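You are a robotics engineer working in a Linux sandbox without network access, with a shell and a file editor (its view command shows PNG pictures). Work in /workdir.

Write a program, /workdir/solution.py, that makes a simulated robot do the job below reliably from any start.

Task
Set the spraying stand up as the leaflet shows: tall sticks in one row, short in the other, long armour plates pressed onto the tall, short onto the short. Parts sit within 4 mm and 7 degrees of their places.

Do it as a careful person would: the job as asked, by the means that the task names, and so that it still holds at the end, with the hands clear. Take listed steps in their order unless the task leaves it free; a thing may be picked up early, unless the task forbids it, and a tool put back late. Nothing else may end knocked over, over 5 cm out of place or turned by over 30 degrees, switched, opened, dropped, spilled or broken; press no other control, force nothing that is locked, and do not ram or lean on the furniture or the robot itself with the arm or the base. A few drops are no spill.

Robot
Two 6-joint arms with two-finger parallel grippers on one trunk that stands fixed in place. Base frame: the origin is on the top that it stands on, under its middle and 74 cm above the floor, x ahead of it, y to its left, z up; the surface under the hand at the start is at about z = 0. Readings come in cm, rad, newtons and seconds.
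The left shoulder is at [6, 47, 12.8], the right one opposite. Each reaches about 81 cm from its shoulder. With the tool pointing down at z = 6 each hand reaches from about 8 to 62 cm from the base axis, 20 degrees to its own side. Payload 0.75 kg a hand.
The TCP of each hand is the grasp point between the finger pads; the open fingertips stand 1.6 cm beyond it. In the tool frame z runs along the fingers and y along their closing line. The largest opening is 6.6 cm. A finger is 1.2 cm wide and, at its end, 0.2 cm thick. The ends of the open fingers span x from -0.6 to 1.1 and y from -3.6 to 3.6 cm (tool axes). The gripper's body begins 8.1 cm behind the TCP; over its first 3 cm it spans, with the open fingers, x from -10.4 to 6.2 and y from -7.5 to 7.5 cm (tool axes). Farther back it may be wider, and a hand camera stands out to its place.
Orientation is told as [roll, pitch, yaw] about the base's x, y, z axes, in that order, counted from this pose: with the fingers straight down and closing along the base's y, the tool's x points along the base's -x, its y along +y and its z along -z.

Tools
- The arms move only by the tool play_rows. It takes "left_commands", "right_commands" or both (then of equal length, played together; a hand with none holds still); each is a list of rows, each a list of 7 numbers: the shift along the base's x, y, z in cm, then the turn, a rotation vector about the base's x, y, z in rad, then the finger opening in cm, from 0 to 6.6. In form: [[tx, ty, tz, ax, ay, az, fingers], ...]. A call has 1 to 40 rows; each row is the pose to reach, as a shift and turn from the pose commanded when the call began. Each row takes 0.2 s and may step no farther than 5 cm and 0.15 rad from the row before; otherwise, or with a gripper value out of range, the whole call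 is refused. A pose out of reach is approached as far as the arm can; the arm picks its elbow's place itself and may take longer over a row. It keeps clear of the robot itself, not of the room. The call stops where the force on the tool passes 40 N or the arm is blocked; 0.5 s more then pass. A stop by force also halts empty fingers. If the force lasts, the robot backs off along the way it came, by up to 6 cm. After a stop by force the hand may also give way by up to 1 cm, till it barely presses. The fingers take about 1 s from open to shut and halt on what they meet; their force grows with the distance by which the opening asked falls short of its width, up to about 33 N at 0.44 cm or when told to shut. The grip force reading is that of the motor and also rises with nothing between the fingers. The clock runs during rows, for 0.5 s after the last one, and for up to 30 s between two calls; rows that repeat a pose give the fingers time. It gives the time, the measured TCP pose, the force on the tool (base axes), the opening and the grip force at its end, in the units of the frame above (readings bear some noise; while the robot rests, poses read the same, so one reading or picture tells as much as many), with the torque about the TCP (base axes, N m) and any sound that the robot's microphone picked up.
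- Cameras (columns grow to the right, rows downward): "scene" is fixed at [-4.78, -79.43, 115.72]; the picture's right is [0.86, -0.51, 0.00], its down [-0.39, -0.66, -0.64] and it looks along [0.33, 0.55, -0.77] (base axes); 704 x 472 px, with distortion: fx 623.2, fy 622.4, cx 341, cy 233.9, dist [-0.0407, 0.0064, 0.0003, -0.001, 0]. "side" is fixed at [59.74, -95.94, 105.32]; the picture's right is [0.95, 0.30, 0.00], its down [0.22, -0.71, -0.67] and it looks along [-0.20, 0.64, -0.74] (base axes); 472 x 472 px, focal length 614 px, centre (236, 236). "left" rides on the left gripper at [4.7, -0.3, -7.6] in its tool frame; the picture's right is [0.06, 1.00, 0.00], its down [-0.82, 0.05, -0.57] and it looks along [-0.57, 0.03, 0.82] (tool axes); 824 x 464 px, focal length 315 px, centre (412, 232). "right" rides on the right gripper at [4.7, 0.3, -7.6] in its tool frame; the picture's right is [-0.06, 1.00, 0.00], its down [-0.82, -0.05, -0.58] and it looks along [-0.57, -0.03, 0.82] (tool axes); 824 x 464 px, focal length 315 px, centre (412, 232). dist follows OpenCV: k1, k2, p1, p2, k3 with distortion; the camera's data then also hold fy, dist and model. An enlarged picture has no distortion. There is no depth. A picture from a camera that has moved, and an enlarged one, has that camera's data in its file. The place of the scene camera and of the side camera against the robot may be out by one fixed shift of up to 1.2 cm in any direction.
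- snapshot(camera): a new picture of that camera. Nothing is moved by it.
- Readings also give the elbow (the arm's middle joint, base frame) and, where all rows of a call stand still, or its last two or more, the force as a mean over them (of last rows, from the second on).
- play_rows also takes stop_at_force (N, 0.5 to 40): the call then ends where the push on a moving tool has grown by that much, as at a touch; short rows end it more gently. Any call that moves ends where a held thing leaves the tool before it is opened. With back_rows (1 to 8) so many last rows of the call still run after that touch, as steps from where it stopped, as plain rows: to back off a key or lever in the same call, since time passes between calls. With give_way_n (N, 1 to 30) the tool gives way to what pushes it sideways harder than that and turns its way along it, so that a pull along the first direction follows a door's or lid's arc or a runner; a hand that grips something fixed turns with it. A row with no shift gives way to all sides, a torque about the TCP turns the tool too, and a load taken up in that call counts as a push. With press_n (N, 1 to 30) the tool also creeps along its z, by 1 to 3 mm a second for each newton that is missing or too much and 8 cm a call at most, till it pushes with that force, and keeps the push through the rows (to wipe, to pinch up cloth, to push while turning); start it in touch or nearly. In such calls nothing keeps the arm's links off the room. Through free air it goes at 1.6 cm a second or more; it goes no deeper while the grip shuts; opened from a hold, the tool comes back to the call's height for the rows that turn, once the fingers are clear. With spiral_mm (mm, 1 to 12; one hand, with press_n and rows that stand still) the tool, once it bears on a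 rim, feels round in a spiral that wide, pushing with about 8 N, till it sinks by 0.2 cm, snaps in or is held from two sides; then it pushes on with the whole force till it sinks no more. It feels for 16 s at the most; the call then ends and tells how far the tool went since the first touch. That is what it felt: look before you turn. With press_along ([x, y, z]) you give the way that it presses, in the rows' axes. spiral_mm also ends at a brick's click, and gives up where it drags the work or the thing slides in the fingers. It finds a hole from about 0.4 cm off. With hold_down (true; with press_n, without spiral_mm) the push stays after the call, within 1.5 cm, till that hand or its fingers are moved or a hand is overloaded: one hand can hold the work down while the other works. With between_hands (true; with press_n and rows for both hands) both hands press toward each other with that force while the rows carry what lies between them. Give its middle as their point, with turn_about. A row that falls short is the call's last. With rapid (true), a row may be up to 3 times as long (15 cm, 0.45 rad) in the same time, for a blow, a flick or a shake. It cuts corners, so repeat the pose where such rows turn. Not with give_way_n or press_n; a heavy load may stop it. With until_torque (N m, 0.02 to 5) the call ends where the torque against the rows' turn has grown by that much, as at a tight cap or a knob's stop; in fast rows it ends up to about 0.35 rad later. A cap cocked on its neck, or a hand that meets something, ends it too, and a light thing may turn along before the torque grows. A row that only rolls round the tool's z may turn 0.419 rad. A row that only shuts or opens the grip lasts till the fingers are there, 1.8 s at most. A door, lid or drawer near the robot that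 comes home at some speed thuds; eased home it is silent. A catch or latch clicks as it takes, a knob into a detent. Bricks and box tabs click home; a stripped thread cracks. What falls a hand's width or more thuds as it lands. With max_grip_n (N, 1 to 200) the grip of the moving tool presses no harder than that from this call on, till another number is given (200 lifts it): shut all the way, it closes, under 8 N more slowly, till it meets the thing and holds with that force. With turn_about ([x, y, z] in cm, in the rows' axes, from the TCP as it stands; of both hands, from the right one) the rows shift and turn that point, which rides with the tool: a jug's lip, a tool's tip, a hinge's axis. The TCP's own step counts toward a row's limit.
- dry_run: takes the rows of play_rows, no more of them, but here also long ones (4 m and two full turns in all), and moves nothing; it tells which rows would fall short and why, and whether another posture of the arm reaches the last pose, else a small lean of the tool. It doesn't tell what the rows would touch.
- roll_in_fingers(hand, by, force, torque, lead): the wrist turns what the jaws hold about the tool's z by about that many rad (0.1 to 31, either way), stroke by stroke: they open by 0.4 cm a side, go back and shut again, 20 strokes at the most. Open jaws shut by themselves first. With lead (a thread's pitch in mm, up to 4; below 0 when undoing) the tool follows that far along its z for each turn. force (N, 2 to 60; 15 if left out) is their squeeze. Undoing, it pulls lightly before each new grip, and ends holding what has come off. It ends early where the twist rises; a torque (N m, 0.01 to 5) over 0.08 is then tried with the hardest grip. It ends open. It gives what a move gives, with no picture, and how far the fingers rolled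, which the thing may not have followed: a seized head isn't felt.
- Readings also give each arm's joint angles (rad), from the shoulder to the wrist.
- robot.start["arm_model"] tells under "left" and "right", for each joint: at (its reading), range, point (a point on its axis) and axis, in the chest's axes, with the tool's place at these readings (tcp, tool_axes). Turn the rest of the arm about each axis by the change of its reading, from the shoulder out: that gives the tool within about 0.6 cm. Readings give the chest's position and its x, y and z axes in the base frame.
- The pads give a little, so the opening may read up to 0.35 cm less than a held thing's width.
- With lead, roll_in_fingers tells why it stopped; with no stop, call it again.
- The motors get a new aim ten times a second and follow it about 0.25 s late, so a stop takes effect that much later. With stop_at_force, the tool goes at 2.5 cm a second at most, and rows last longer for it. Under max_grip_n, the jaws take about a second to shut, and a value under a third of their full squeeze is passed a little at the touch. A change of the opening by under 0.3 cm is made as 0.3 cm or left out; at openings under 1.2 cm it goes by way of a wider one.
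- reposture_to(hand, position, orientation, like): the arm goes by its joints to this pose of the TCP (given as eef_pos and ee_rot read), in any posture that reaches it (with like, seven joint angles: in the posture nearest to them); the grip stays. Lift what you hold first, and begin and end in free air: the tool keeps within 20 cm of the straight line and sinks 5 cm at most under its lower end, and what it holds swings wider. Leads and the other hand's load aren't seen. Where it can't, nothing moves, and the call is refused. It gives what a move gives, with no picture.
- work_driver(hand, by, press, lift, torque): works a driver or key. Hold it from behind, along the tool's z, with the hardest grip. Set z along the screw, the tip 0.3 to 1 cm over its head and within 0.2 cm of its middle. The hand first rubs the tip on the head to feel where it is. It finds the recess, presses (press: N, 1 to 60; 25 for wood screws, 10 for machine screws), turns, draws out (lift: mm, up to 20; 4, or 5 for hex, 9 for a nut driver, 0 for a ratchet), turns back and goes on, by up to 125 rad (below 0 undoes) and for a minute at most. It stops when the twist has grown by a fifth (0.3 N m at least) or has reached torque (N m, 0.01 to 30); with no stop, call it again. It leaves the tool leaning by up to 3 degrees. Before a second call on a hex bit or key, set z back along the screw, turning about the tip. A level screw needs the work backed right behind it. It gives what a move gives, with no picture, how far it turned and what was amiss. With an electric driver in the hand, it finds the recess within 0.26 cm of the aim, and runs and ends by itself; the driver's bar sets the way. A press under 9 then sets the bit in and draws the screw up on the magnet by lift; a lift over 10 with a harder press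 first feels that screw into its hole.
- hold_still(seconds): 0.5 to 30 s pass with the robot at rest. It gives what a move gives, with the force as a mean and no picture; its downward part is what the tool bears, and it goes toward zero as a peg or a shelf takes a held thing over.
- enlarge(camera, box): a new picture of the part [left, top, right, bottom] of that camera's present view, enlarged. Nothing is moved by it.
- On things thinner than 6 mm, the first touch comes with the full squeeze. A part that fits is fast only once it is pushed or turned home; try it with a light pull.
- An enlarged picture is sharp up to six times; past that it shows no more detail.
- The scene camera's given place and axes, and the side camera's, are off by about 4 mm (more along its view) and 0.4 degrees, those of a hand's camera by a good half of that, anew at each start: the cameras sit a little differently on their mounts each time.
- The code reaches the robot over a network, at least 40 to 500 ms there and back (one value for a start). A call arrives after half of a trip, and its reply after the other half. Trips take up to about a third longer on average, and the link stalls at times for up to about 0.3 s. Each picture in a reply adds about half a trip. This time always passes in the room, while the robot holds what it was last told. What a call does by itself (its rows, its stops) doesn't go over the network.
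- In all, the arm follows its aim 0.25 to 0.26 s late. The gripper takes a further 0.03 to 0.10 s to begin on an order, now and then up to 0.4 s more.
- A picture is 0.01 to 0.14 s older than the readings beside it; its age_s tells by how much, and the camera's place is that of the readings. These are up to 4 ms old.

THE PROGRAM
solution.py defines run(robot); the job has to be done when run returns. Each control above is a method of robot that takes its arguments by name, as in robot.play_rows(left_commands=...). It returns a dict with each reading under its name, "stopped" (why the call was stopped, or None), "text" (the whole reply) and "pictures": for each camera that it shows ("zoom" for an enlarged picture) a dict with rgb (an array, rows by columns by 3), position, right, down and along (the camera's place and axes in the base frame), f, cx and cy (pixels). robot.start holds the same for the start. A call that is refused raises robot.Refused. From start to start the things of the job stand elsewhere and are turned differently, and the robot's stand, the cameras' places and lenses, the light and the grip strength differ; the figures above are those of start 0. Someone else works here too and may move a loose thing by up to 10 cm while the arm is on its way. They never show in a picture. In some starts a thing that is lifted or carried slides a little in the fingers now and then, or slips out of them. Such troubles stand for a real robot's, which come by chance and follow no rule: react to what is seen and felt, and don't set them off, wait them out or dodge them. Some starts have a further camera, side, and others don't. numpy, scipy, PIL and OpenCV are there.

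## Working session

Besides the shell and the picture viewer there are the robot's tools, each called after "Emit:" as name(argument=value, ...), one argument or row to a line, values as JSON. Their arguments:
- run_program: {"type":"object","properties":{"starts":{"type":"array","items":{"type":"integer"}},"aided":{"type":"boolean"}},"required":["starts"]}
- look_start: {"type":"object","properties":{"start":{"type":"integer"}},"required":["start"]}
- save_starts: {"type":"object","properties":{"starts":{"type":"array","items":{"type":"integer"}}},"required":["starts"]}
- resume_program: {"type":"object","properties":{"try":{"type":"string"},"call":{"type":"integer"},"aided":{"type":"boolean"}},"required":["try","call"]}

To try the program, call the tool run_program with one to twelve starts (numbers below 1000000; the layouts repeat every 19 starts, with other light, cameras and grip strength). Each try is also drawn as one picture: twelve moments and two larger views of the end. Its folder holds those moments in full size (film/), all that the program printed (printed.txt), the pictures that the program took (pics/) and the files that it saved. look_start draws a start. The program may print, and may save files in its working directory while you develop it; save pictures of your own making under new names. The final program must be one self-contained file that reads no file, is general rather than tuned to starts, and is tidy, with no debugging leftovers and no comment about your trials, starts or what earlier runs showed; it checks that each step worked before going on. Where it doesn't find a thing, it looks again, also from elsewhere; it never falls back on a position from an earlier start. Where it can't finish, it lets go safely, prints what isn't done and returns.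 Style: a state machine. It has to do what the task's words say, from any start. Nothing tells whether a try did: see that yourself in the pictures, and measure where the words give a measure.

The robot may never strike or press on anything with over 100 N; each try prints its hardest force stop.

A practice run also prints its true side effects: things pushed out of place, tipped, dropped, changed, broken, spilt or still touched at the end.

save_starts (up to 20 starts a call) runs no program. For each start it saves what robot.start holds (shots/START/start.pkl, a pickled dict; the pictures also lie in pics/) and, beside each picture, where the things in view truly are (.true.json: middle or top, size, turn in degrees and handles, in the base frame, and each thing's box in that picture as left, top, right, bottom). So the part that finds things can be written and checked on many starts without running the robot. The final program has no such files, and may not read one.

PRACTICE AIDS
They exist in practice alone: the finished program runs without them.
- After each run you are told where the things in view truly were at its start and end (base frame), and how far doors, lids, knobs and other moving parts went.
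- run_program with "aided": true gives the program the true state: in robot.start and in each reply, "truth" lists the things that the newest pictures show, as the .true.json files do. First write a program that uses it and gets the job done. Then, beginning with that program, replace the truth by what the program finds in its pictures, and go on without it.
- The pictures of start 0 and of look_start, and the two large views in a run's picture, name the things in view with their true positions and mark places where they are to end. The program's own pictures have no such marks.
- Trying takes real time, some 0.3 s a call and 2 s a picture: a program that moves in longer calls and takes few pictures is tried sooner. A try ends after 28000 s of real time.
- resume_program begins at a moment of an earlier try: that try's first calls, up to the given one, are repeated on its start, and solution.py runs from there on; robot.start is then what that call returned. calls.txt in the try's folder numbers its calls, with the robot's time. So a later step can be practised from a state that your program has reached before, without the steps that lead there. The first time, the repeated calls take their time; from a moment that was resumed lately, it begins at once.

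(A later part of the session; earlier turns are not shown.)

```bash
cd /workdir; cat src/60_world.py src/80_hold.py
```

```text
# -------------------------------------------------------------------- world

class World:
    """What is known of the table: its fixtures, the loose parts and the parts on the stand."""
    TABLE_LOW, TABLE_HIGH = np.array([2.0, -58.0]), np.array([66.0, 58.0])
    ARM_BASE_HALF, MAST_HALF = (10.0, 10.0, 1.2), (5.0, 5.0, 3.0)

    def __init__(self, calibration, mat, arms):
        self.calibration, self.mat, self.arms = calibration, mat, arms
        self.racks = {}
        self.leaflet = None
        self.loose = []
        self.mounted = {}
        self.cells = np.mgrid[self.TABLE_LOW[0]:self.TABLE_HIGH[0]:2.5, self.TABLE_LOW[1]:self.TABLE_HIGH[1]:2.5,
                              0:1].reshape(3, -1).T
        self.unseen = np.zeros(len(self.cells))

    def seat(self, kind, hole):
        """The pose in which a part belongs."""
        return self.calibration.stand @ flat_pose(*HOLES[hole, :2], 90 * DEG, STAND_TOP + kind.seat)

    def grounds(self):
        """The boxes on which parts can lie."""
        stand = self.calibration.stand
        boxes = [(pose((40, 0, -5)), (200, 200, 5)), (self.mat, (*MAT_HALF, MAT_TOP)), (stand, (*STAND_HALF, STAND_TOP))]
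        for side in (-1, 1):
            boxes.append((stand @ pose((side * (STAND_HALF[0] + 0.6), 0, 1.3)), (0.6, 2.7, 0.6)))
            boxes.append((stand @ pose((0, side * (STAND_HALF[1] + 0.6), 1.3)), (2.7, 0.6, 0.6)))
        return boxes + [(rack, RACK_HALF) for rack in self.racks.values()]

    def _leaflet_card(self):
        """The leaflet's face; until it is found, one that may stand anywhere behind the mat."""
        foot = self.mat @ pose((MAT_HALF[0] + 2, 0, 0)) if self.leaflet is None else self.leaflet
        width = LEAFLET_WIDTH + (20 if self.leaflet is None else 1)
        slope = pose((0, 0, 0.5), rot(-EY * LEAFLET_SLOPE))
        return foot @ slope @ pose((LEAFLET_LENGTH / 2 - 0.5, 0, -1.5)), (LEAFLET_LENGTH / 2 + 0.5, width / 2, 1.5)

    def fixtures(self):
        boxes = [self._leaflet_card(), (pose((0, 0, 3)), self.MAST_HALF), (pose((0, 0, 60)), (2.5, 2.5, 60))]
        for x, y, _ in (arm.kin.shoulder for arm in self.arms):
            boxes += [(pose((x, y, 1.2)), self.ARM_BASE_HALF), (pose((x, y, 7)), (6, 6, 7))]
        return boxes

    def part_boxes(self, without=None):
        return ([(part.T, part.kind.half) for part in self.loose if part is not without]
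                + [(self.seat(kind, hole), kind.half) for (kind, hole), part in self.mounted.items()
                   if part is not without])

    def solids(self, without=None):
        return Solids(self.grounds() + self.fixtures() + self.part_boxes(without))

    def is_free(self, kind, T, only=None):
        """Whether a part could take this pose without touching a loose one, or only this one."""
        boxes = [(part.T, part.kind.half) for part in self.loose if only in (None, part)]
        return not boxes or (Solids(boxes).distance(apply(T, kind.balls[:, :3])) - kind.balls[:, 3]).min() > -0.35

    def open_places(self, kind):
        """The places on the stand that still wait for a part of this kind."""
        return [Place(self.seat(kind, hole), mount=(kind, hole)) for hole in STEPS[kind]
                if (kind, hole) not in self.mounted]

    def resting_places(self, kind, upright=False):
        """Where a part can be put down for the time being: in empty holes, and on the mat between the arms."""
        places = []
        if isinstance(kind, Stick):
            holes = [pose(hole + kind.seat * EZ) for rack in self.racks.values() for hole in apply(rack, RACK_HOLES)]
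            holes += [place.T for place in self.open_places(kind)]
            places += [Place(T, in_hole=True) for T in holes if self.is_free(kind, T)]
        spots = apply(self.mat, [(x, y, MAT_TOP + 1) for x in (-11, -8, -5) for y in np.arange(-20, 21, 2.5)])
        things = Solids(self.grounds()[2:] + self.part_boxes())
        room = things.distance(spots) - kind.half.max()
        merit = np.where(room > 1.2, np.minimum(room, 3.5) - 0.25 * np.abs(spots[:, 1]), -np.inf)
        for _ in range(3):
            if np.isfinite(merit.max()):
                spot = spots[merit.argmax()]
                merit[np.linalg.norm(spots - spot, axis=1) < 4.5] = -np.inf
                places += [Place(pose((*spot[:2], MAT_TOP + np.abs(rest[2]) @ kind.half), rot(EZ * yaw * DEG) @ rest))
                           for rest in kind.RESTS for yaw in range(0, 180 if rest[2, 2] > 0.9 else 360, 30)]
        places.sort(key=lambda place: place.T[2, 2] < 0.9)
        return [place for place in places if place.T[2, 2] > 0.9 or not upright]

    def missing(self, kind):
        """How many parts of this kind are neither mounted nor known to lie somewhere."""
        return len(self.open_places(kind)) - sum(part.kind is kind for part in self.loose)

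    def suspect(self, point=None):
        """Marks the table as worth another search: most of all round this point, else round the mat."""
        self.cells[:, 2] = Solids(self.grounds()).height(self.cells) + 0.8
        if point is None:
            away = np.linalg.norm(np.maximum(np.abs(apply(inv(self.mat), self.cells))[:, :2] - MAT_HALF, 0), axis=1)
        else:
            away = np.linalg.norm(self.cells[:, :2] - point[:2], axis=1)
        exposed = Solids(self.fixtures()).hit(self.cells + 40 * EZ, -EZ) > 40
        self.unseen = np.maximum(self.unseen, exposed / (1 + (away / 9) ** 2) ** 1.5)

    def forget(self, part):
        if part in self.loose:
            self.loose.remove(part)
            self.suspect(part.centre)

    def _cover(self, view):
        rays = self.cells - view.eye
        shown = view.shows(self.cells) & (self.solids().hit(view.eye, rays) > 1)
        self.unseen *= 1 - 0.95 * shown * ramp(rays @ view.T[:3, 2], 55, 20)

    def sight(self, view, centre, radius, without=None):
        """The view cropped to a place, with all that stands before it masked out; None if out of the picture."""
        crop = view.cropped(centre, radius)
        if crop is not None:
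            rays = unit(crop.rays(crop.pixel_grid(3)))
            depth = self.solids(without).hit(crop.eye, rays)
            nearer = depth < rays @ (centre - crop.eye)
            hidden = nearer & (crop.eye[2] + np.where(nearer, depth, 0) * rays[..., 2] > centre[2] - 0.2)
            hidden = hidden.repeat(3, 0).repeat(3, 1)[:crop.rgb.shape[0], :crop.rgb.shape[1]]
            crop.masks["free"][hidden] = 0
        return crop

    def sight_of(self, view, part):
        """The same for a part; None unless most of it shows."""
        sight = self.sight(view, part.centre, max(np.linalg.norm(part.kind.half), 2.5) + 0.6, part)
        shown = sight is not None and sight.shows(apply(part.T, part.kind.core)).mean() > 0.7
        return sight if shown else None

    def fit_resting(self, kind, T, sights):
        """Fits a part that stands in a hole or lies on the ground."""
        centre = T[:3, 3]
        if isinstance(kind, Plate) and centre[2] > STAND_TOP + kind.seat - 1:
            return fit_pose(kind, T, sights, pose(centre), (0.3, 0.3, 0.2, 2 * DEG, 2 * DEG, 0.5))
        if isinstance(kind, Stick) and T[2, 2] > 0.9:
            ground = Solids(self.grounds()).height(centre)
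            foot = pose((*centre[:2], ground))
            return fit_pose(kind, shifted(foot, kind.seat * EZ), sights, foot, (0.7, 0.7, 0.1, DEG, DEG, 1e-3))
        heights = Solids(self.grounds()).height(apply(T, CORNERS * (kind.half + 0.1)))
        up = T[:3, np.abs(T[2, :3]).argmax()] if isinstance(kind, Plate) else EZ - T[2, 2] * T[:3, 2]
        up = unit(up * np.sign(up[2]))
        if np.ptp(heights) > 0.1:
            return fit_pose(kind, T, sights, pose(centre), (2, 2, 0.3, 12 * DEG, 12 * DEG, 0.5),
                            (0.5, 0.4, 0.25, 0.12))
        R = rot(np.cross(up, EZ) / np.sinc(angle_between(up, EZ) / np.pi)) @ T[:3, :3]
        z = heights[0] + (np.abs(R[2]) @ kind.half if isinstance(kind, Plate) else kind.RADIUS)
        level = pose((*centre[:2], z), R)
        return fit_pose(kind, level, sights, pose(level[:3, 3]), (2, 2, 0.04, 0.7 * DEG, 0.7 * DEG, 0.5))

    def _best_fit(self, guesses, sights):
        fits = [self.fit_resting(kind, T, sights) for kind, T in guesses]
        weights = np.array([min(sight.scale_at(fits[0].T[:3, 3]), 20) for sight in sights]) ** 2
        return min(fits, key=lambda fit: np.average([fit.kind.mismatch(sight, fit.T) for sight in sights],
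                                                    weights=weights) - 0.3 * fit.found)

    def _blobs(self, view, colour, without=None):
        """Outlines of the patches of this colour that nothing known accounts for, and the ground under each."""
        known = view.blank()
        for T, half in [self._leaflet_card()] + self.part_boxes(without):
            view.silhouette(apply(T, np.mgrid[-1:1:9j, -1:1:9j, -1:1:2j].reshape(3, -1).T * half), known)
        for hole in apply(self.calibration.stand, HOLES):
            view.silhouette(circle(hole, RING_RADIUS + 0.1, 10)[0], known)
        patches = (view.masks[colour] & view.masks["free"] & ~grown(known, 1) > 127).astype(np.uint8)
        grounds = Solids([(shifted(T, 0.6 * EZ), half) for T, half in self.grounds()])
        for contour in cv2.findContours(grown(grown(patches, -1), 1), cv2.RETR_EXTERNAL, cv2.CHAIN_APPROX_NONE)[0]:
            blob = contour[:, 0].astype(float)
            ray = view.rays(blob.mean(0))
            if ray[2] > -0.3 * np.linalg.norm(ray):
                continue
            point = view.eye + grounds.hit(view.eye, ray) * ray
            scale = view.scale_at(point)
            if (scale > 6 and 1.2 < cv2.contourArea(contour) / scale ** 2 < 22
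                    and np.all(point[:2] > self.TABLE_LOW) and np.all(point[:2] < self.TABLE_HIGH)):
                yield blob, point

    def _guesses(self, view, blob, point, colour):
        kinds = [kind for kind in STEPS if kind.colour == colour]
        guesses = guesses_from_blob(view, blob, float(Solids(self.grounds()).height(point)), kinds)
        return [(kind, T) for error, kind, T in guesses if error < min(guesses[0][0] + 0.1, 0.35)][:8]

    @staticmethod
    def _credible(fit, sight):
        core = apply(fit.T, fit.kind.core)
        return fit.seen > 0.55 and fit.found > 0.55 and sight.colour_at(fit.kind.colour, core).mean() > 0.4

    def study(self, part, view):
        """Judges anew what a loose part is and how it lies; tells whether the view bears it out."""
        sight = self.sight_of(view, part)
        if sight is None:
            return False
        guesses = [(part.kind, part.T)]
        if isinstance(part.kind, Plate) or not part.upright:
            for blob, point in self._blobs(view, part.kind.colour, part):
                if np.linalg.norm(point - part.centre) < 2:
                    guesses += self._guesses(view, blob, point, part.kind.colour)
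        sights = [sight] + part.sights
        fit = self._best_fit(guesses, sights)
        if not self._credible(fit, sight) and part.sights:
            sights = [sight]
            fit = self._best_fit(guesses, sights)
        if not self._credible(fit, sight):
            return False
        part.kind, part.T = fit.kind, closest_twin(fit.kind, fit.T, part.T)
        part.sights = sights[:1] + sorted(sights[1:], key=lambda old: -old.scale_at(part.centre))[:2]
        return True

    def verify(self, mount, view):
        """Whether a mounted part is where it belongs, in whatever turn; None if the view does not tell."""
        part, seat = self.mounted[mount], self.seat(*mount)
        part.T = seat
        sight = self.sight_of(view, part)
        if sight is None or sight.scale_at(part.centre) < 10:
            return None
        turns = (0, -20, 20, -45, 45, 70, -70) if isinstance(part.kind, Plate) else (0,)
        fit = self._best_fit([(part.kind, seat @ flat_pose(0, 0, turn * DEG)) for turn in turns], [sight])
        if not self._credible(fit, sight):
            return None if sight.colour_at(part.kind.colour, apply(seat, part.kind.core)).mean() > 0.3 else False
        part.T = closest_twin(part.kind, fit.T, seat)
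        return np.linalg.norm(part.centre - seat[:3, 3]) < 0.6

    def scan(self, view):
        """Drops the loose parts that are gone, refines those that show well and adds new ones."""
        self._cover(view)
        for part in list(self.loose):
            sight = self.sight_of(view, part)
            if sight is None or sight.scale_at(part.centre) < 6:
                continue
            scales = [old.scale_at(part.centre) for old in part.sights]
            if sight.colour_at(part.kind.colour, apply(part.T, part.kind.core)).mean() < 0.15:
                self.forget(part)
            elif len(scales) < 2 or sight.scale_at(part.centre) > 1.5 * max(scales):
                self.study(part, view)
        for colour in ("red", "yellow", "grey"):
            for blob, point in list(self._blobs(view, colour)):
                guesses = self._guesses(view, blob, point, colour)
                sight = self.sight(view, point, 3.0 if colour == "grey" else 6.0) if guesses else None
                if sight is not None:
                    self._add(self._best_fit(guesses, [sight]), sight)

    def add_rack(self, kind, rack, views):
        """Takes in a rack and the sticks that stand in it, and sets the rack right by them."""
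        self.racks[kind] = rack
        parts = [Part(kind, pose(hole + kind.seat * EZ)) for hole in apply(rack, RACK_HOLES)]
        self.loose += parts
        shifts = []
        for part in parts:
            sights = [sight for sight in (self.sight_of(view, part) for view in views) if sight is not None]
            part.sights = sorted(sights, key=lambda sight: -sight.scale_at(part.centre))[:3]
            if part.sights:
                fit = self.fit_resting(kind, part.T, part.sights)
                shifts.append(fit.T[:3, 3] - part.centre)
                part.T = fit.T
        if shifts:
            self.racks[kind] = shifted(rack, np.median(shifts, 0) * [1, 1, 0])

    def _add(self, fit, sight):
        apart = Solids(self.part_boxes() + self.fixtures()).distance(apply(fit.T, fit.kind.core)).min() > -0.1
        if apart and self._credible(fit, sight):
            self.loose.append(Part(fit.kind, fit.T, [sight]))


# ------------------------------------------------------- a part in the fingers

class Hold:
    """A part between the fingers; T is its pose in the tool's axes."""
    PADS = pose((0.15, 0, 0.9))

    def __init__(self, arm, part, width):
        self.arm, self.part, self.kind, self.width = arm, part, part.kind, width
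        self.T = inv(arm.tool) @ part.T
        self.T[1, 3] = 0.0
        self.attempts = 0

    @property
    def lost(self):
        return self.arm.opening < 0.6

    @property
    def square(self):
        """Whether the opening is what the part's width lets expect."""
        return abs(self.arm.opening + 0.12 - self.width) < 0.14

    @property
    def firm(self):
        """Whether the part is held so that it can be mounted."""
        return isinstance(self.kind, Stick) or (abs(self.T[1, 1]) > np.cos(7 * DEG) and self.T[2, 2] < -0.5
                                                and abs(apply(inv(self.T), self.PADS[:3, 3])[0]) < 1.0)

    @property
    def foot(self):
        """The middle of the part's underside, in the tool's axes."""
        return apply(self.T, -self.kind.half * EZ)

    def balls(self):
        own = np.c_[apply(self.T, self.kind.balls[:, :3]), self.kind.balls[:, 3]]
        return np.vstack([hand_balls(self.width), own])

    def measure(self, view):
        """Fits the part's pose in the fingers anew, and hides it in the view; tells whether it showed."""
        pads = view.tool @ self.PADS
        whole = copy.copy(view)
        whole.masks = dict(view.masks, free=np.pad(~view.blank()[2:-2, 2:-2], 2))
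        askew = 1.5 * DEG if self.square else 15 * DEG
        sigma = (0.25, 0.25, 0.25, askew, 8 * DEG, askew)

        def fitted(step):
            start = nudged(pads, np.array(step, float)) @ inv(self.PADS) @ self.T
            return fit_pose(self.kind, start, [whole], pads, sigma, (0.6, 0.4, 0.2, 0.1))

        fit = fitted([0] * 6)
        if fit.found < 0.8:
            steps = [(x, 0, z, 0, turn * DEG, 0) for x in (-0.7, 0, 0.7) for z in (-0.7, 0, 0.7, 1.5)
                     for turn in (-25, 0, 25)]
            other = max(map(fitted, steps), key=lambda fit: fit.found * fit.seen)
            fit = other if other.found * other.seen > fit.found * fit.seen + 0.08 else fit
        self.fit = fit
        if fit.found > 0.5:
            self.T = inv(view.tool) @ fit.T
        box = apply(view.tool @ self.T, CORNERS * (self.kind.half + 0.3))
        view.masks["free"] = view.masks["free"] & ~view.silhouette(box)
        return fit.found > 0.5
```

```bash
cd /workdir; cat src/70_plan.py
```

```text
# ----------------------------------------------------------------- planning

BACK_OFF, LIFT = 5.0, 3.2
MARGINS = (0.75, 0.4)


def corridor(tools):
    """Round each grasp: the poses that the open hand passes, then those of the laden one."""
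    return np.array([tools, backed(tools, BACK_OFF / 2), backed(tools, BACK_OFF),
                     shifted(tools, LIFT / 2 * EZ), shifted(tools, LIFT * EZ)])


class Room:
    """The free space round one arm."""

    def __init__(self, world, arm, without=None):
        self.arm = arm
        grounds = world.grounds()
        table, (mat, half) = grounds[:2]
        self.floor = Solids([table, (mat, np.add(half, (0.25, 0.25, 0)))])
        self.things = Solids(grounds[2:] + world.fixtures() + world.part_boxes(without))

    def gaps(self, q, balls):
        """For each posture, how far these balls of the hand keep from the floor and from all else."""
        tools, joints = self.arm.bones(q)
        elbow, wrist = joints[..., 1:2, :], joints[..., 2:, :]
        centres = balls[:, :3] @ tools[..., :3, :3].swapaxes(-1, -2) + tools[..., None, :3, 3]
        forearm = wrist + np.array([[0.2], [0.4], [0.6]]) * (elbow - wrist)
        jutting = (balls[:, 3] > 1) & (np.hypot(balls[:, 0], balls[:, 1]) > 4)
        own = np.linalg.norm(centres[..., jutting, None, :] - forearm[..., None, :, :], axis=-1).min(-1)
        own = (own - balls[jutting, 3] - 2.5).min(-1)
        others = np.minimum((self.things.distance(centres) - balls[:, 3]).min(-1),
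                            self.things.distance(forearm).min(-1) - 3.5)
        return (self.floor.distance(centres) - balls[:, 3]).min(-1), np.minimum(others, own)

    def strain(self, tools, widths):
        """What it costs the arm to take these grasps, as if nothing stood in the way; inf where it can't."""
        tilt = np.arccos(np.clip(-tools[..., 2, 2], -1, 1))
        use = tilt < 63 * DEG
        cost = np.full(use.shape, np.inf)
        if use.any():
            tips = np.vstack([finger_corners(0, side, FINGER[:1]) for side in (-1, 1)])
            spread = np.broadcast_to(widths, use.shape)[use, None, None] / 2 + MARGINS[-1]
            tips = tips + spread * np.outer(np.repeat([-1, 1], 4), EY)
            tips = tips @ tools[use][:, :3, :3].swapaxes(1, 2) + tools[use][:, None, :3, 3]
            use[use] = self.floor.distance(tips).min(-1) > 0.06
        if use.any():
            q = self.arm.joints_for(corridor(tools[use])[::2])
            comfort = self.arm.kin.comfort(q).min(0)
            total = (1.5 * ramp(comfort, 0.35, 0.0) ** 2 + 0.15 * np.abs(q[0, :, 3]) + 0.1 * np.abs(q[0, :, 5])
                     + 2.5 * ramp(tilt[use], 22 * DEG, 63 * DEG) ** 2)
            cost[use] = np.where(comfort > 0.03, total, np.inf)
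        return cost

    def crowding(self, tools, width):
        """What the things near the hand add to the cost of these grasps, and how far to open for each."""
        def gap(q, opening):
            floor, others = self.gaps(q, hand_balls(opening))
            return np.minimum(8 * floor, others).min(0)

        q = self.arm.joints_for(corridor(tools))
        openings = np.minimum(width + 2 * np.array(MARGINS), WIDE_OPEN)
        gaps = np.minimum([gap(q[:3], opening) for opening in openings], gap(q[3:], width))
        costs = np.where(gaps > 0.25, 2.5 * ramp(gaps, 1.4, 0.2) ** 2, np.inf) + [[0.0], [0.5]]
        return costs.min(0), openings[costs.argmin(0)]

    def opening_for(self, tool, width):
        """How far to open for this one grasp; None if it can't be taken."""
        if np.isfinite(self.strain(tool[None], width)[0]):
            costs, openings = self.crowding(tool[None], width)
            if np.isfinite(costs[0]):
                return openings[0]
        return None

    def _leeway(self, waypoints, balls):
        """By how much a path keeps the distance that is asked of it, and its least distance."""
        pieces = [np.linspace(a, b, int(np.abs(b - a).max() / 0.03) + 2) for a, b in zip(waypoints, waypoints[1:])]
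        q = np.vstack(pieces)
        floor, others = self.gaps(q, balls)
        gaps = np.minimum(floor, others)
        way = 8 * np.r_[0, np.cumsum(np.abs(np.diff(q, axis=0)).max(1))]
        asked = np.minimum(np.minimum(gaps[0] + way, gaps[-1] + way[-1] - way) - 0.25, 2.0)
        return (gaps - asked).min(), gaps.min() - min(gaps[0], gaps[-1], 0.8)

    def path(self, goal, balls):
        """Joint waypoints from where the arm is to the posture goal."""
        kin, start = self.arm.kin, self.arm.q
        if kin.comfort(goal) < 0:
            raise Trouble(f"a pose is out of the {self.arm.name} arm's reach")
        up = np.eye(6)[1] * kin.signs[1]
        lifts = sorted(itertools.product((0, 0.12, 0.25, 0.45), repeat=2), key=sum)
        paths = [[start + a * up, goal + b * up] for a, b in lifts]
        drawn_in = kin.inverse(pose(kin.shoulder + (30, 0, 14), tool_rotation(0, 15 * DEG)))
        for a, b in lifts:
            ends = [np.r_[q[0], drawn_in[1:5], q[5]] for q in (start, goal)]
            paths.append([start + a * up, *ends, goal + b * up])
        best = (-np.inf, None)
        for path in paths:
            waypoints = [start, *path, goal]
            leeway, least = self._leeway(waypoints, balls)
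            if least > -0.3 and leeway > best[0]:
                best = leeway, [b for a, b in zip(waypoints, waypoints[1:]) if np.any(a != b)]
            if best[0] >= 0:
                break
        if best[1] is None:
            raise Trouble(f"there is no free way for the {self.arm.name} arm")
        return best[1] or [goal]


class Reach:
    """What it costs each arm to hold a part with each grasp in one place; crowding is added when asked for."""
    UNCHECKED = 0.1

    def __init__(self, rooms, kind, place, grasps, settling=(0,)):
        self.rooms, self.place, self.grasps = rooms, place, grasps
        poses, extras = [], []
        for roll in settling:
            tipped = place.T @ pose(rotation=rot(EX * roll))
            rise = (np.abs(tipped[2, :3]) - np.abs(place.T[2, :3])) @ kind.half
            poses += list(shifted(tipped, rise * EZ) @ kind.SYMMETRIES)
            extras += [0.8 * (roll != 0)] * len(kind.SYMMETRIES)
        self.poses = np.array(poses)
        tools = self.poses[:, None] @ grasps.tools
        self.costs = np.array([room.strain(tools, grasps.widths) for room in rooms]) + np.c_[extras]
        if place.in_hole or place.mount:
            self.costs[..., ~grasps.firm] = np.inf
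        self.best = self.costs.min(1) + self.UNCHECKED
        self.choices = {}

    def check(self, arm, grasp):
        """Works out the true cost; tells whether it was known before."""
        if (arm, grasp) in self.choices:
            return True
        costs = self.costs[arm, :, grasp]
        order = np.argsort(costs)[:max(1, min(12, np.isfinite(costs).sum()))]
        self.best[arm, grasp], self.choices[arm, grasp] = np.inf, None
        if np.isfinite(costs[order[0]]):
            tools = self.poses[order] @ self.grasps.tools[grasp]
            crowding, openings = self.rooms[arm].crowding(tools, self.grasps.widths[grasp])
            k = np.argmin(costs[order] + crowding)
            self.best[arm, grasp] = costs[order[k]] + crowding[k]
            self.choices[arm, grasp] = self.poses[order[k]], openings[k]
        return False


@dataclass
class Leg:
    """One transfer of a part: by which arm and grasp (the tool in the part's axes), and where to."""
    cost: float
    arm: Arm
    part: Part
    grasp: np.ndarray
    width: float
    opening: float
    place: Place


class Planner:
    """Finds the cheapest way for parts of one kind to their places, by way of resting places if need be."""
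    LEG_COST = 2.0

    def __init__(self, world, kind, parts):
        self.world, self.kind, self.arms = world, kind, world.arms
        self.rooms = [Room(world, arm) for arm in self.arms]
        self.sources = []
        for part in parts:
            rooms = [Room(world, arm, part) for arm in self.arms]
            self.sources.append(Reach(rooms, kind, Place(part.T, part=part), kind.grasps))
            self.sources[-1].costs += 1.5 * part.failures
        self.stages = None

    def _stage(self):
        places = self.world.resting_places(self.kind)
        self.stages = [(Reach(self.rooms, self.kind, place, self.kind.grasps, self.kind.SETTLING),
                        Reach(self.rooms, self.kind, place, self.kind.grasps)) for place in places]

    def _cheapest(self, goals, stages):
        """The cheapest chain of (reach, arm, grasp) by the costs as they are known so far, and its cost."""
        takes, puts = self.sources + [take for _, take in stages], goals + [put for put, _ in stages]
        take = np.array([reach.best for reach in takes]) + self.kind.grasps.costs + self.LEG_COST
        put = np.array([reach.best for reach in puts])
        to_go = np.r_[np.zeros(len(goals)), np.full(len(stages), np.inf)]
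        for _ in range(4):
            held = put + to_go[:, None, None]
            totals = (take + held.min(0)).reshape(len(takes), -1)
            to_go[len(goals):] = totals[len(self.sources):].min(1)
        index = totals[:len(self.sources)].min(1).argmin()
        cost, chain = totals[index].min(), []
        while np.isfinite(cost):
            arm, grasp = np.unravel_index(totals[index].argmin(), put.shape[1:])
            target = held[:, arm, grasp].argmin()
            chain += [(takes[index], arm, grasp), (puts[target], arm, grasp)]
            if target < len(goals):
                break
            index = target - len(goals) + len(self.sources)
        return cost, chain

    def _settled(self, goals, stages):
        while True:
            cost, chain = self._cheapest(goals, stages)
            if all([reach.check(arm, grasp) for reach, arm, grasp in chain]):
                return cost, chain

    def route(self, places, direct=False):
        """The first leg of the cheapest way to any of these places, or None."""
        if not self.sources or not places:
            return None
        goals = [Reach(self.rooms, self.kind, place, self.kind.grasps) for place in places]
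        cost, chain = self._settled(goals, [])
        if cost > 2 * self.LEG_COST + 1 and not direct:
            if self.stages is None:
                self._stage()
            cost, chain = self._settled(goals, [stage for stage in self.stages
                                                if all(np.linalg.norm(stage[0].place.T[:2, 3] - place.T[:2, 3]) > 1
                                                       for place in places if place.mount)])
        if not chain:
            return None
        (source, arm, grasp), (target, _, _) = chain[:2]
        taken, opening = source.choices[arm, grasp]
        part, grasps = source.place.part, self.kind.grasps
        return Leg(cost, self.arms[arm], part, inv(part.T) @ taken @ grasps.tools[grasp],
                   grasps.widths[grasp], opening, target.place)


def find_vantage(world, points, weights, at_work, random):
    """The arm and the tool pose from which most of these weighted points show, or None."""
    count, solids, best = 400, world.solids(), (0.0, None)
    targets = points[random.choice(len(points), count, p=weights / weights.sum())]
    tools = np.array([pose(target, tool_rotation(random.uniform(-np.pi, np.pi), random.uniform(-15, 40) * DEG))
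                      for target in targets])
    for arm in world.arms:
        camera = arm.camera_in_tool()
        aims = apply(camera, np.outer(random.uniform(16, 25, count), unit((0, -0.3, 1))))
        poses = shifted(tools, -np.einsum("nij,nj->ni", tools[:, :3, :3], aims))
        q = arm.joints_for(poses)
        use = arm.kin.comfort(q) > 0.1
        poses, q, cameras = poses[use], q[use], poses[use] @ camera
        x, y, z = np.moveaxis((points - cameras[:, None, :3, 3]) @ cameras[:, :3, :3], -1, 0)
        clear_of_fingers = (y < -0.15 * z) | (np.abs(x) < 0.28 * z)
        worth = weights * ramp(z, 55, 20) * (np.abs(x) < 1.15 * z) * (np.abs(y) < 0.65 * z) * clear_of_fingers
        worth *= (1 + 0.3 * (arm is at_work)) / (1 + 0.08 * np.abs(q - arm.q).max(-1, keepdims=True))
        ranking = np.argsort(-worth.sum(1))[:40]
        if len(ranking):
            roomy = np.minimum(*Room(world, arm).gaps(q[ranking], hand_balls(WIDE_OPEN))) > 2
            for k in ranking[roomy][:12]:
                eye = cameras[k, :3, 3]
                score = np.sum(worth[k] * (solids.hit(eye, points - eye) > 0.95))
                best = max(best, (score, (arm, poses[k])), key=lambda entry: entry[0])
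    return best[1]
```

```bash
cd /workdir; cat src/90_job.py; cat dev/dbg.py dev/lv.py
```

```text
# -------------------------------------------------------- the state machine

class State(enum.Enum):
    ORIENT = "calibrate the arms and find the fixtures"
    CHOOSE = "decide which part goes where next"
    SEARCH = "look for parts that are not accounted for"
    APPROACH = "hover over the part and measure it"
    GRIP = "close the fingers on the part"
    CARRY = "bring the part over its place"
    ALIGN = "line the part up just above its place"
    INSERT = "put a stick into its hole"
    PRESS = "press a plate onto its stick"
    THUMB = "press a stiff plate home with the shut fingers"
    SET_DOWN = "lay a part on the mat"
    TURN = "turn a mounted plate into line"
    RELEASE = "let go and draw back"
    CHECK = "see that the part is where it was put"
    INSPECT = "look over the whole stand"
    RECOVER = "get clear after a step went wrong"
    FINISH = "park the arms and report"


class Job:
    # Tool poses for the first looks, for the left arm: offset from the mat's middle, yaw and lean in degrees.
    SURVEY = [((0, 37, 25), -90, -10), ((-8, 25, 22), 0, -15), ((-10, 20, 20), -180, -5),
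              ((4, 17, 20), -70, 5), ((-6, 22, 17), -45, 20), ((6, 32, 20), 40, 0)]
    MAX_TROUBLES, MAX_SEARCHES, MAX_STATES = 40, 14, 1500
    TURN_TOLERANCE = 3 * DEG

    def __init__(self, robot):
        self.robot = robot
        self.random = np.random.default_rng(0)
        self.world = self.arm = self.leg = self.hold = self.place = None
        self.goal = None
        self.troubles = self.searches = self.inspections = 0
        self.cleared = set()

    def run(self):
        state = State.ORIENT
        for count in itertools.count():
            if state is State.FINISH or count > self.MAX_STATES:
                return self.finish()
            state = self.step(state)

    def step(self, state):
        try:
            return getattr(self, state.name.lower())()
        except (Trouble, self.robot.Refused) as trouble:
            print(f"Could not {state.value}: {trouble}")
            self.troubles += 1
            return State.FINISH if state is State.ORIENT or self.troubles > self.MAX_TROUBLES else State.RECOVER

    # Helpers

    def look(self):
        picture = self.robot.snapshot(camera=self.arm.name)["pictures"][self.arm.name]
        if self.balance[self.arm.name] is None:
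            self.balance[self.arm.name] = white_balance(picture["rgb"])
        balance = self.balance[self.arm.name]
        view = View(picture, self.balance["scene"] if balance is None else balance)
        view.marks = self.locator.locate(self.arm, view)
        return view

    def travel(self, T, opening=None):
        arm = self.arm
        balls = self.hold.balls() if self.hold else hand_balls(max(arm.opening, opening))
        waypoints = Room(self.world, arm).path(arm.joints_for(T), balls)
        arm.grip = arm.grip if self.hold else opening
        arm.move(waypoints)

    def park(self):
        self.travel(pose(self.arm.kin.shoulder + (27, 0, 11), tool_rotation(0, 10 * DEG)), self.arm.grip)

    def use(self, arm):
        """Makes this arm the one at work; the other one waits at its own side."""
        if self.arm not in (None, arm):
            self.park()
        self.arm = arm

    def look_at(self, points, weights):
        vantage = find_vantage(self.world, points, weights, self.arm, self.random)
        if vantage is None:
            return None
        self.use(vantage[0])
        self.travel(vantage[1], WIDE_OPEN)
        return self.look()

    def survey(self, arm, jitter):
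        self.use(arm)
        views = []
        for shift, yaw, lean in self.SURVEY:
            position = self.world.mat[:3, 3] + np.multiply(shift, (1, arm.side, 1))
            position[:2] += self.random.uniform(-jitter, jitter, 2)
            self.travel(pose(position, tool_rotation(yaw * arm.side * DEG, lean * DEG)), WIDE_OPEN)
            views.append(self.look())
        return [view for view in views if view.marks]

    def find_fixtures(self, views):
        """Seeks in these views what is not found yet; tells whether all is known now."""
        world = self.world
        if not self.locator.stand_known:
            stand = find_stand(views, world.mat)
            if stand is not None:
                world.calibration.x[:3], self.locator.stand_known = stand, True
        for kind in (TALL_STICK, SHORT_STICK):
            rack = None if kind in world.racks else find_rack(views, world.mat, kind)
            if rack is not None:
                world.add_rack(kind, rack, views)
        world.leaflet = find_leaflet(views, world.mat)
        return self.locator.stand_known and len(world.racks) == 2

    def blocked_later(self):
        """A leg that moves a plate from where the growing rows would wall it in, or None."""
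        world, later = self.world, copy.copy(self.world)
        stand = Solids([(world.calibration.stand, (*STAND_HALF, STAND_TOP))])
        for part in world.loose:
            earlier = list(STEPS)[:list(STEPS).index(part.kind)]
            pending = [place for kind in earlier for place in world.open_places(kind)]
            if isinstance(part.kind, Stick) or not pending or part in self.cleared or stand.distance(part.centre) > 5.9:
                continue
            later.loose = [other for other in world.loose if other.kind not in earlier]
            later.mounted = {**world.mounted, **{place.mount: place for place in pending}}
            now, then = (Planner(state, part.kind, [part]).route(state.resting_places(part.kind), direct=True)
                         for state in (world, later))
            if now and (then is None or then.cost > now.cost + 1.5) and part.failures < 3:
                return Planner(world, part.kind, [part]).route(world.resting_places(part.kind, upright=True)) or now
            self.cleared.add(part)
        return None

    def next_leg(self, kind):
        """The next leg towards the place that is hardest to fill, or the one that is begun."""
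        world = self.world
        parts = [part for part in world.loose if part.kind is kind and part.failures < 5]
        planner = Planner(world, kind, parts)
        places = [place for place in world.open_places(kind) if world.is_free(kind, place.T)]
        for choice in ([place for place in places if place.mount == self.goal], places):
            routes = [(leg, place) for place in choice for leg in [planner.route([place])] if leg]
            if routes:
                leg, place = max(routes, key=lambda route: route[0].cost)
                self.goal = place.mount
                return leg
        in_the_way = [part for part in parts if not all(world.is_free(kind, place.T, only=part)
                                                        for place in world.open_places(kind))]
        return Planner(world, kind, in_the_way).route(world.resting_places(kind))

    def place_pose(self):
        """The pose in which the held part is to be let go."""
        return (self.world.seat(*self.place.mount) if self.place.mount else self.place.T) @ self.twist

    def measure_hold(self):
        view = self.look()
        if self.hold.lost or not self.hold.measure(view):
            raise Trouble(f"the {self.hold.kind.name} does not show in the fingers")
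        return view

    def height_over_place(self):
        return (self.arm.tool @ self.hold.T)[2, 3] - self.place_pose()[2, 3]

    # States

    def orient(self):
        pictures = self.robot.start["pictures"]
        self.balance = {name: white_balance(picture["rgb"]) for name, picture in pictures.items()}
        fixed = [name for name in ("scene", "side") if self.balance.get(name) is not None]
        mat = find_mat([View(pictures[name], self.balance[name]) for name in fixed]) if fixed else None
        if mat is None:
            raise Trouble("the mat does not show")
        calibration = Calibration(("left", "right"), np.r_[mat[:2, 3], 0])
        self.world = World(calibration, mat, [Arm(self.robot, name, calibration) for name in ("left", "right")])
        self.locator = Locator(calibration, mat)
        for arm in self.world.arms[::-1]:
            self.use(arm)
        views = {arm: [] for arm in self.world.arms}
        for turn in range(6):
            arm = self.world.arms[turn % 2]
            views[arm] = views[arm][-3:] + self.survey(arm, 3.0 * (turn > 1))
            seen = sum(views.values(), [])
            if turn == 0 and seen:
                stand = find_stand(seen, mat)
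                if stand is not None:
                    calibration.x[:3], self.locator.stand_known = stand, True
            if min(map(len, views.values())) >= 3 and self.find_fixtures(seen):
                self.world.suspect()
                for view in seen:
                    self.world.scan(view)
                return State.CHOOSE
        raise Trouble("the stand or a rack of sticks does not show")

    def choose(self):
        world = self.world
        kind = next((kind for kind in STEPS if world.open_places(kind)), None)
        if kind is None:
            return State.INSPECT
        if any(world.missing(kind) > 0 for kind in STEPS) and self.searches < self.MAX_SEARCHES:
            return State.SEARCH
        self.leg = self.blocked_later() or self.next_leg(kind)
        if self.leg is None:
            self.searches = 0
            world.suspect()
            raise Trouble(f"no {kind.name} is in sight and in reach")
        return State.APPROACH

    def search(self):
        world = self.world
        self.searches += 1
        doubtful = [part.centre + 0.7 * EZ for part in world.loose if isinstance(part.kind, Plate)
                    and max((sight.scale_at(part.centre) for sight in part.sights), default=0) < 12]
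        view = self.look_at(np.vstack([world.cells, *doubtful]), np.r_[world.unseen + 1e-6, [3.0] * len(doubtful)])
        if view is not None:
            world.scan(view)
        if all(world.missing(kind) <= 0 for kind in STEPS):
            self.searches = 0
        return State.CHOOSE

    def approach(self):
        leg, world = self.leg, self.world
        part, kind, room = leg.part, leg.part.kind, None
        self.use(leg.arm)
        for _ in range(3):
            hover = backed(part.T @ leg.grasp, BACK_OFF)
            self.travel(hover, leg.opening)
            view = self.look()
            shown = world.study(part, view)
            world.scan(view)
            if not shown:
                world.forget(part)
                return State.CHOOSE
            leg.opening = Room(world, self.arm, part).opening_for(part.T @ leg.grasp, leg.width)
            if part.kind is not kind or leg.opening is None:
                break
            if is_near(hover, backed(part.T @ leg.grasp, BACK_OFF), 1.0, 8 * DEG):
                return State.GRIP
        part.failures += 0.4
        return State.CHOOSE

    def grip(self):
        leg, arm, part = self.leg, self.arm, self.leg.part
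        part.failures += 1
        arm.grip, before = leg.opening, part.T
        arm.glide(backed(part.T @ leg.grasp, 2.2))
        if not self.world.study(part, self.look()) or not is_near(before, part.T, 0.6, 10 * DEG):
            raise Trouble(f"the {part.kind.name} is not where it was")
        if arm.settle(part.T @ leg.grasp, Hold.PADS[:3, 3]) > 0.5:
            raise Trouble(f"the fingers do not get down to the {part.kind.name}")
        hold = Hold(arm, part, leg.width)
        arm.set_grip(0)
        if not leg.width - 0.45 < arm.opening < leg.width + 0.6:
            raise Trouble(f"the fingers closed to {arm.opening} cm on a {part.kind.name}")
        self.hold, self.place, self.twist = hold, leg.place, np.eye(4)
        if part not in self.world.loose:
            return State.TURN
        self.world.loose.remove(part)
        arm.glide(shifted(arm.tool, LIFT * EZ), speed=1.0)
        return State.CARRY

    def carry(self):
        hold, world = self.hold, self.world
        self.measure_hold()
        room, grasps = Room(world, self.arm), Grasps([(inv(hold.T), hold.width, 0.0, hold.firm)])
        places = []
        if hold.attempts < 4:
            places = [self.place] + (world.open_places(hold.kind) if self.place.mount else [])
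        for place in places + world.resting_places(hold.kind):
            on_mat = not (place.mount or place.in_hole)
            reach = Reach([room], hold.kind, place, grasps, hold.kind.SETTLING if on_mat else (0,))
            reach.check(0, 0)
            if np.isfinite(reach.best[0, 0]) and world.is_free(hold.kind, place.T):
                chosen, self.opening = reach.choices[0, 0]
                self.place, self.twist = place, inv(place.T) @ chosen
                self.travel(shifted(chosen @ inv(hold.T), LIFT * EZ))
                return State.ALIGN
        raise Trouble(f"the {hold.kind.name} can't be put anywhere as it is held")

    def align(self):
        hold, arm, place = self.hold, self.arm, self.place
        hold.attempts += 1
        before = hold.T
        self.world.scan(self.measure_hold())
        if not is_near(before, hold.T, 0.8, 8 * DEG) or not self.world.is_free(hold.kind, place.T):
            return State.CARRY
        if not (place.mount or place.in_hole):
            return State.SET_DOWN
        stick = isinstance(hold.kind, Stick)
        gap = 0.5 + (Stick.PEG if stick else Stick.PIN)
        arm.glide(shifted(self.place_pose() @ inv(hold.T), gap * EZ), speed=1.0)
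        self.measure_hold()
        if arm.trim(hold.foot, self.place_pose()[:3, 3]) > 0.2:
            raise Trouble(f"the {hold.kind.name} does not come over its place")
        return State.INSERT if stick else State.PRESS

    def insert(self):
        hold, arm = self.hold, self.arm
        arm.glide(shifted(arm.tool, (0.2 - self.height_over_place()) * EZ), speed=0.5)
        if self.height_over_place() < 0.9:
            for _ in arm.push(hold.foot, (3, 6)):
                if self.height_over_place() < 0.0:
                    break
            arm.relax()
            self.measure_hold()
        if self.height_over_place() > 0.6:
            raise Trouble(f"the {hold.kind.name} does not go into its hole")
        return State.RELEASE

    def press(self):
        hold, arm = self.hold, self.arm
        snaps = arm.snaps
        arm.glide(shifted(arm.tool, (0.3 - self.height_over_place()) * EZ), speed=0.5)
        for force in arm.push(hold.foot, (3, 6, 9, 12, 14, 16, 18, 20, 22, 24, 26)):
            height = self.height_over_place()
            if arm.snaps > snaps or height < -0.45 or (force >= 6 and height > 0.65):
                break
        arm.relax()
        self.home = arm.snaps > snaps
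        if not self.home:
            self.measure_hold()
            if not is_near(arm.tool @ hold.T, self.place_pose(), 0.5, 10 * DEG):
                raise Trouble(f"the {hold.kind.name} does not go onto its pin")
        return State.RELEASE

    def thumb(self):
        raise Trouble("not written")

    def set_down(self):
        self.arm.settle(shifted(self.place_pose() @ inv(self.hold.T), 0.08 * EZ), self.hold.T[:3, 3])
        return State.RELEASE

    def turn(self):
        raise Trouble("not written")

    def release(self):
        arm, part, place = self.arm, self.hold.part, self.place
        self.hold, part.T, part.sights, part.failures = None, place.T, [], 0
        if place.mount:
            self.world.mounted[place.mount] = part
        else:
            self.world.loose.append(part)
        arm.set_grip(self.opening)
        arm.glide(backed(arm.tool, BACK_OFF))
        return State.CHECK

    def check(self):
        world, mount = self.world, self.place.mount
        view = self.look()
        if mount:
            there = world.verify(mount, view)
            print(mount[0].name, mount[1], there, offset(world.seat(*mount), world.mounted[mount].T) * [1, 1, 1, 57, 57, 57])
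            if there is False:
                del world.mounted[mount]
                world.suspect(self.place.T[:3, 3])
        world.scan(view)
        return State.CHOOSE

    def inspect(self):
        return State.FINISH

    def recover(self):
        arm, hold = self.arm, self.hold
        if hold and not hold.lost:
            hold.attempts += 1
            if self.height_over_place() < LIFT - 0.5:
                arm.glide(shifted(arm.tool, (LIFT - max(self.height_over_place(), 0)) * EZ), speed=1.0)
            return State.CARRY
        if hold:
            self.hold, self.searches = None, 0
            self.world.suspect(arm.tool[:3, 3])
        arm.set_grip(max(arm.opening + 1.0, 3.0))
        if np.minimum(*Room(self.world, arm).gaps(arm.q, hand_balls(arm.opening))) < 1.5:
            arm.glide(backed(arm.tool, 4.0))
        self.world.scan(self.look())
        return State.CHOOSE

    def finish(self):
        if self.arm:
            self.park()
        undone = [f"{kind.name} {hole % 4 + 1}" for kind, holes in STEPS.items() for hole in holes
                  if self.world is None or (kind, hole) not in self.world.mounted]
        print("Not done: " + ", ".join(undone) if undone else "The stand is set up.")


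def run(robot):
    Job(robot).run()


import pickle,time,traceback,builtins
np.set_printoptions(precision=2,suppress=True,linewidth=200)
class Spy:
    def __init__(s,robot): s.r=robot; s.calls=[]; s.start=robot.start; s.Refused=robot.Refused; s.last=robot.start
    def __getattr__(s,n):
        f=getattr(s.r,n)
        def g(**k):
            r=f(**k); s.last=r; s.calls.append((n,k,{a:b for a,b in r.items() if a not in('pictures','text')})); return r
        return g
class DevJob(Job):
    STOP=None
    def __init__(s,robot):
        super().__init__(robot);s.log=[];s.f=open('trace.txt','w');s.state=None;s.t0=time.time()
    def note(s,*a): builtins.print(*a,file=s.f,flush=True)
    def step(s,state):
        s.state=state;t=time.process_time();n=len(s.robot.calls)
        new=super().step(state)
        x=''
        if state is State.CHOOSE and new is State.APPROACH:
            l=s.leg;x=f'{l.arm.name} {l.part.kind.name} {l.part.centre} up{l.part.T[2,:3]} w{l.width} -> {l.place.mount[1] if l.place.mount else l.place.T[:3,3]} cost {l.cost:.1f} z{(l.part.T@l.grasp)[:3,2]}'
        if state in(State.ORIENT,State.SEARCH) and s.world: x=str([s.world.missing(k) for k in STEPS])
        if s.hold and hasattr(s.hold,'fit'): x+=f' hold {s.hold.T[:3,3]} found {s.hold.fit.found:.2f} seen {s.hold.fit.seen:.2f} h {s.height_over_place():.2f}'
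        s.note(f"{state.name}>{new.name} call {n}-{len(s.robot.calls)} look {len(s.log)} t {s.robot.last.get('t')} cpu {time.process_time()-t:.1f} {x}")
        if s.STOP and s.STOP(s): return State.FINISH
        return new
    def look(s):
        v=super().look();w=s.world;h=s.hold
        s.log.append(dict(state=s.state.name,call=len(s.robot.calls),arm=s.arm.name,T=v.T,tool=v.tool,q=s.arm.q,opening=s.arm.opening,marks=v.marks,stand=w.calibration.stand,mat=w.mat,bal=s.balance[s.arm.name],
            racks={k.name:r for k,r in w.racks.items()},leaflet=w.leaflet,loose=[(p.kind.name,p.T) for p in w.loose],mounted=[(k.name,i) for k,i in w.mounted],hold=h and (h.kind.name,h.T,h.width),
            target=s.leg and (s.leg.part.kind.name,s.leg.part.T),truth=s.robot.last.get('truth'),x=w.calibration.x.copy()))
        return v
def run(robot):
    global print
    job=DevJob(Spy(robot));count=[0]
    def print(*a):
        job.note('##',*a)
        if isinstance(a[0],str) and a[0].startswith(('Could','Not','The')):
            count[0]+=1
            if count[0]<5 or not a[0].startswith('Could'): builtins.print(str(a[0])[:150])
    try: job.run()
    except Exception: builtins.print(traceback.format_exc()[-700:]);job.note(traceback.format_exc())
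    finally:
        pickle.dump(job.log,open('log.pkl','wb'));pickle.dump(job.robot.calls,open('calls.pkl','wb'));job.f.close()
        builtins.print('real',round(time.time()-job.t0),'cpu',round(time.process_time()),'troubles',job.troubles)
import pickle,numpy as np,sys,cv2,json,time
sys.path.insert(0,'/workdir/dev')
from lib import *
np.set_printoptions(precision=2,suppress=True,linewidth=200)
def mkview(e):
    v=View(e['p'],e['bal']);v.T=e['T'];v.tool=e['tool'];v.raw=e['p']['rgb'];v.tag=e.get('tag','');v.e=e
    if e['p']['f']<400: v.hide_fingers(e['opening'])
    return v
def load(run): return pickle.load(open(f'/workdir/runs/{run}/log.pkl','rb'))
def sheet(ims,n=2,scale=1,name='z'):
    ims=list(ims)
    while len(ims)%n: ims.append(ims[0]*0)
    im=np.vstack([np.hstack(ims[i:i+n]) for i in range(0,len(ims),n)])
    if scale!=1: im=cv2.resize(im,None,fx=scale,fy=scale,interpolation=cv2.INTER_AREA)
    cv2.imwrite(f'/workdir/v/{name}.png',im[:,:,::-1])
def drawbox(im,v,T,half,col=(0,255,0),k=1,o=(0,0)):
    import itertools
    C=np.array(list(itertools.product((-1,1),repeat=3)))
    for i in range(8):
        for j in range(i):
            if np.abs(C[i]-C[j]).sum()==2:
                p=(v.project(apply(T,np.linspace(C[i],C[j],12)*half))-o+0.5)*k-0.5;p=p[np.isfinite(p).all(1)&(np.abs(p)<5000).all(1)]
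                if len(p)>1: cv2.polylines(im,[(p*16).astype(np.int32)],False,col,1,cv2.LINE_AA,4)
def truth(s):
    import re
    out=[];on=False
    for l in open('/workdir/v/a1.txt'):
        if l.startswith('start'): on=int(l.split()[1])==s%19;continue
        if on:
            m=re.match(r'\s*(\w+) .*?(\w+) (\[.*?\]) (\[.*?\]) (\S+) (\S+)',l);out.append((m[1]+' '+m[2],np.array(eval(m[3])),float(m[5]),float(m[6]),eval(m[4])))
    return out
def mkworld(L):
    S=L[-1]['stand'];cal=Calibration(('left','right'),np.r_[S[:2,3],np.arctan2(S[1,0],S[0,0])])
    return World(cal,L[0]['mat'],[(6,47,0),(6,-47,0)])
KINDS={k.name:k for k in STEPS}
def load2(run):
    import glob,os
    L=load(run);P=sorted((f for f in glob.glob(f'/workdir/runs/{run}/pics/*.png') if not os.path.basename(f).startswith('000')),key=lambda f:int(os.path.basename(f).split('_')[0]))
    assert len(P)>=len(L),(len(P),len(L))
    for e,f in zip(L,P): e['file']=f
    return L
def view2(e):
    p=json.load(open(e['file'][:-3]+'json'));p['rgb']=cv2.imread(e['file'])[:,:,::-1]
    v=View(p,e['bal']);v.T=e['T'];v.tool=e['tool'];v.raw=np.ascontiguousarray(p['rgb']);v.e=e;v.marks=e['marks'];v.hide_fingers(e['opening']);return v
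class FakeArm:
    def __init__(s,y): s.kin=type('K',(),dict(shoulder=np.array([6,y,12.8])))
def world2(e,parts=True):
    S=e['stand'];cal=Calibration(('left','right'),np.r_[S[:2,3],np.arctan2(S[1,0],S[0,0])])
    w=World(cal,e['mat'],[FakeArm(47),FakeArm(-47)]);w.racks={KINDS[k]:r for k,r in e['racks'].items()};w.leaflet=e['leaflet']
    if parts:
        w.loose=[Part(KINDS[k],T) for k,T in e['loose']];w.mounted={(KINDS[k],i):Part(KINDS[k],w.seat(KINDS[k],i)) for k,i in e['mounted']}
    return w
def to_true(e,start):
    T=truth(start);m=np.mean([t[1][:2] for t in T if 'stick' in t[0]],0)-[8.65,0]
    return flat_pose(*m,0)@inv(e['mat'])
def tname(t): n=t['name'].split();return n[0]+' '+n[-1]
def crop_draw(v,centre,half,k,draw):
    c=v.project(centre);o=np.maximum((c-half).astype(int),0);im=np.zeros((2*half,2*half,3),np.uint8);a=v.raw[o[1]:o[1]+2*half,o[0]:o[0]+2*half];im[:a.shape[0],:a.shape[1]]=a
    im=cv2.resize(im,None,fx=k,fy=k,interpolation=cv2.INTER_CUBIC)
    def dots(P,col):
        for p in v.project(P):
            if np.isfinite(p).all(): cv2.circle(im,tuple(((p-o+.5)*k-.5).round().astype(int)),1,col,-1)
    draw(dots);return im
def outline_pts(kind,T,v): return apply(T,kind.outline(apply(inv(T),v.eye))[0])
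```

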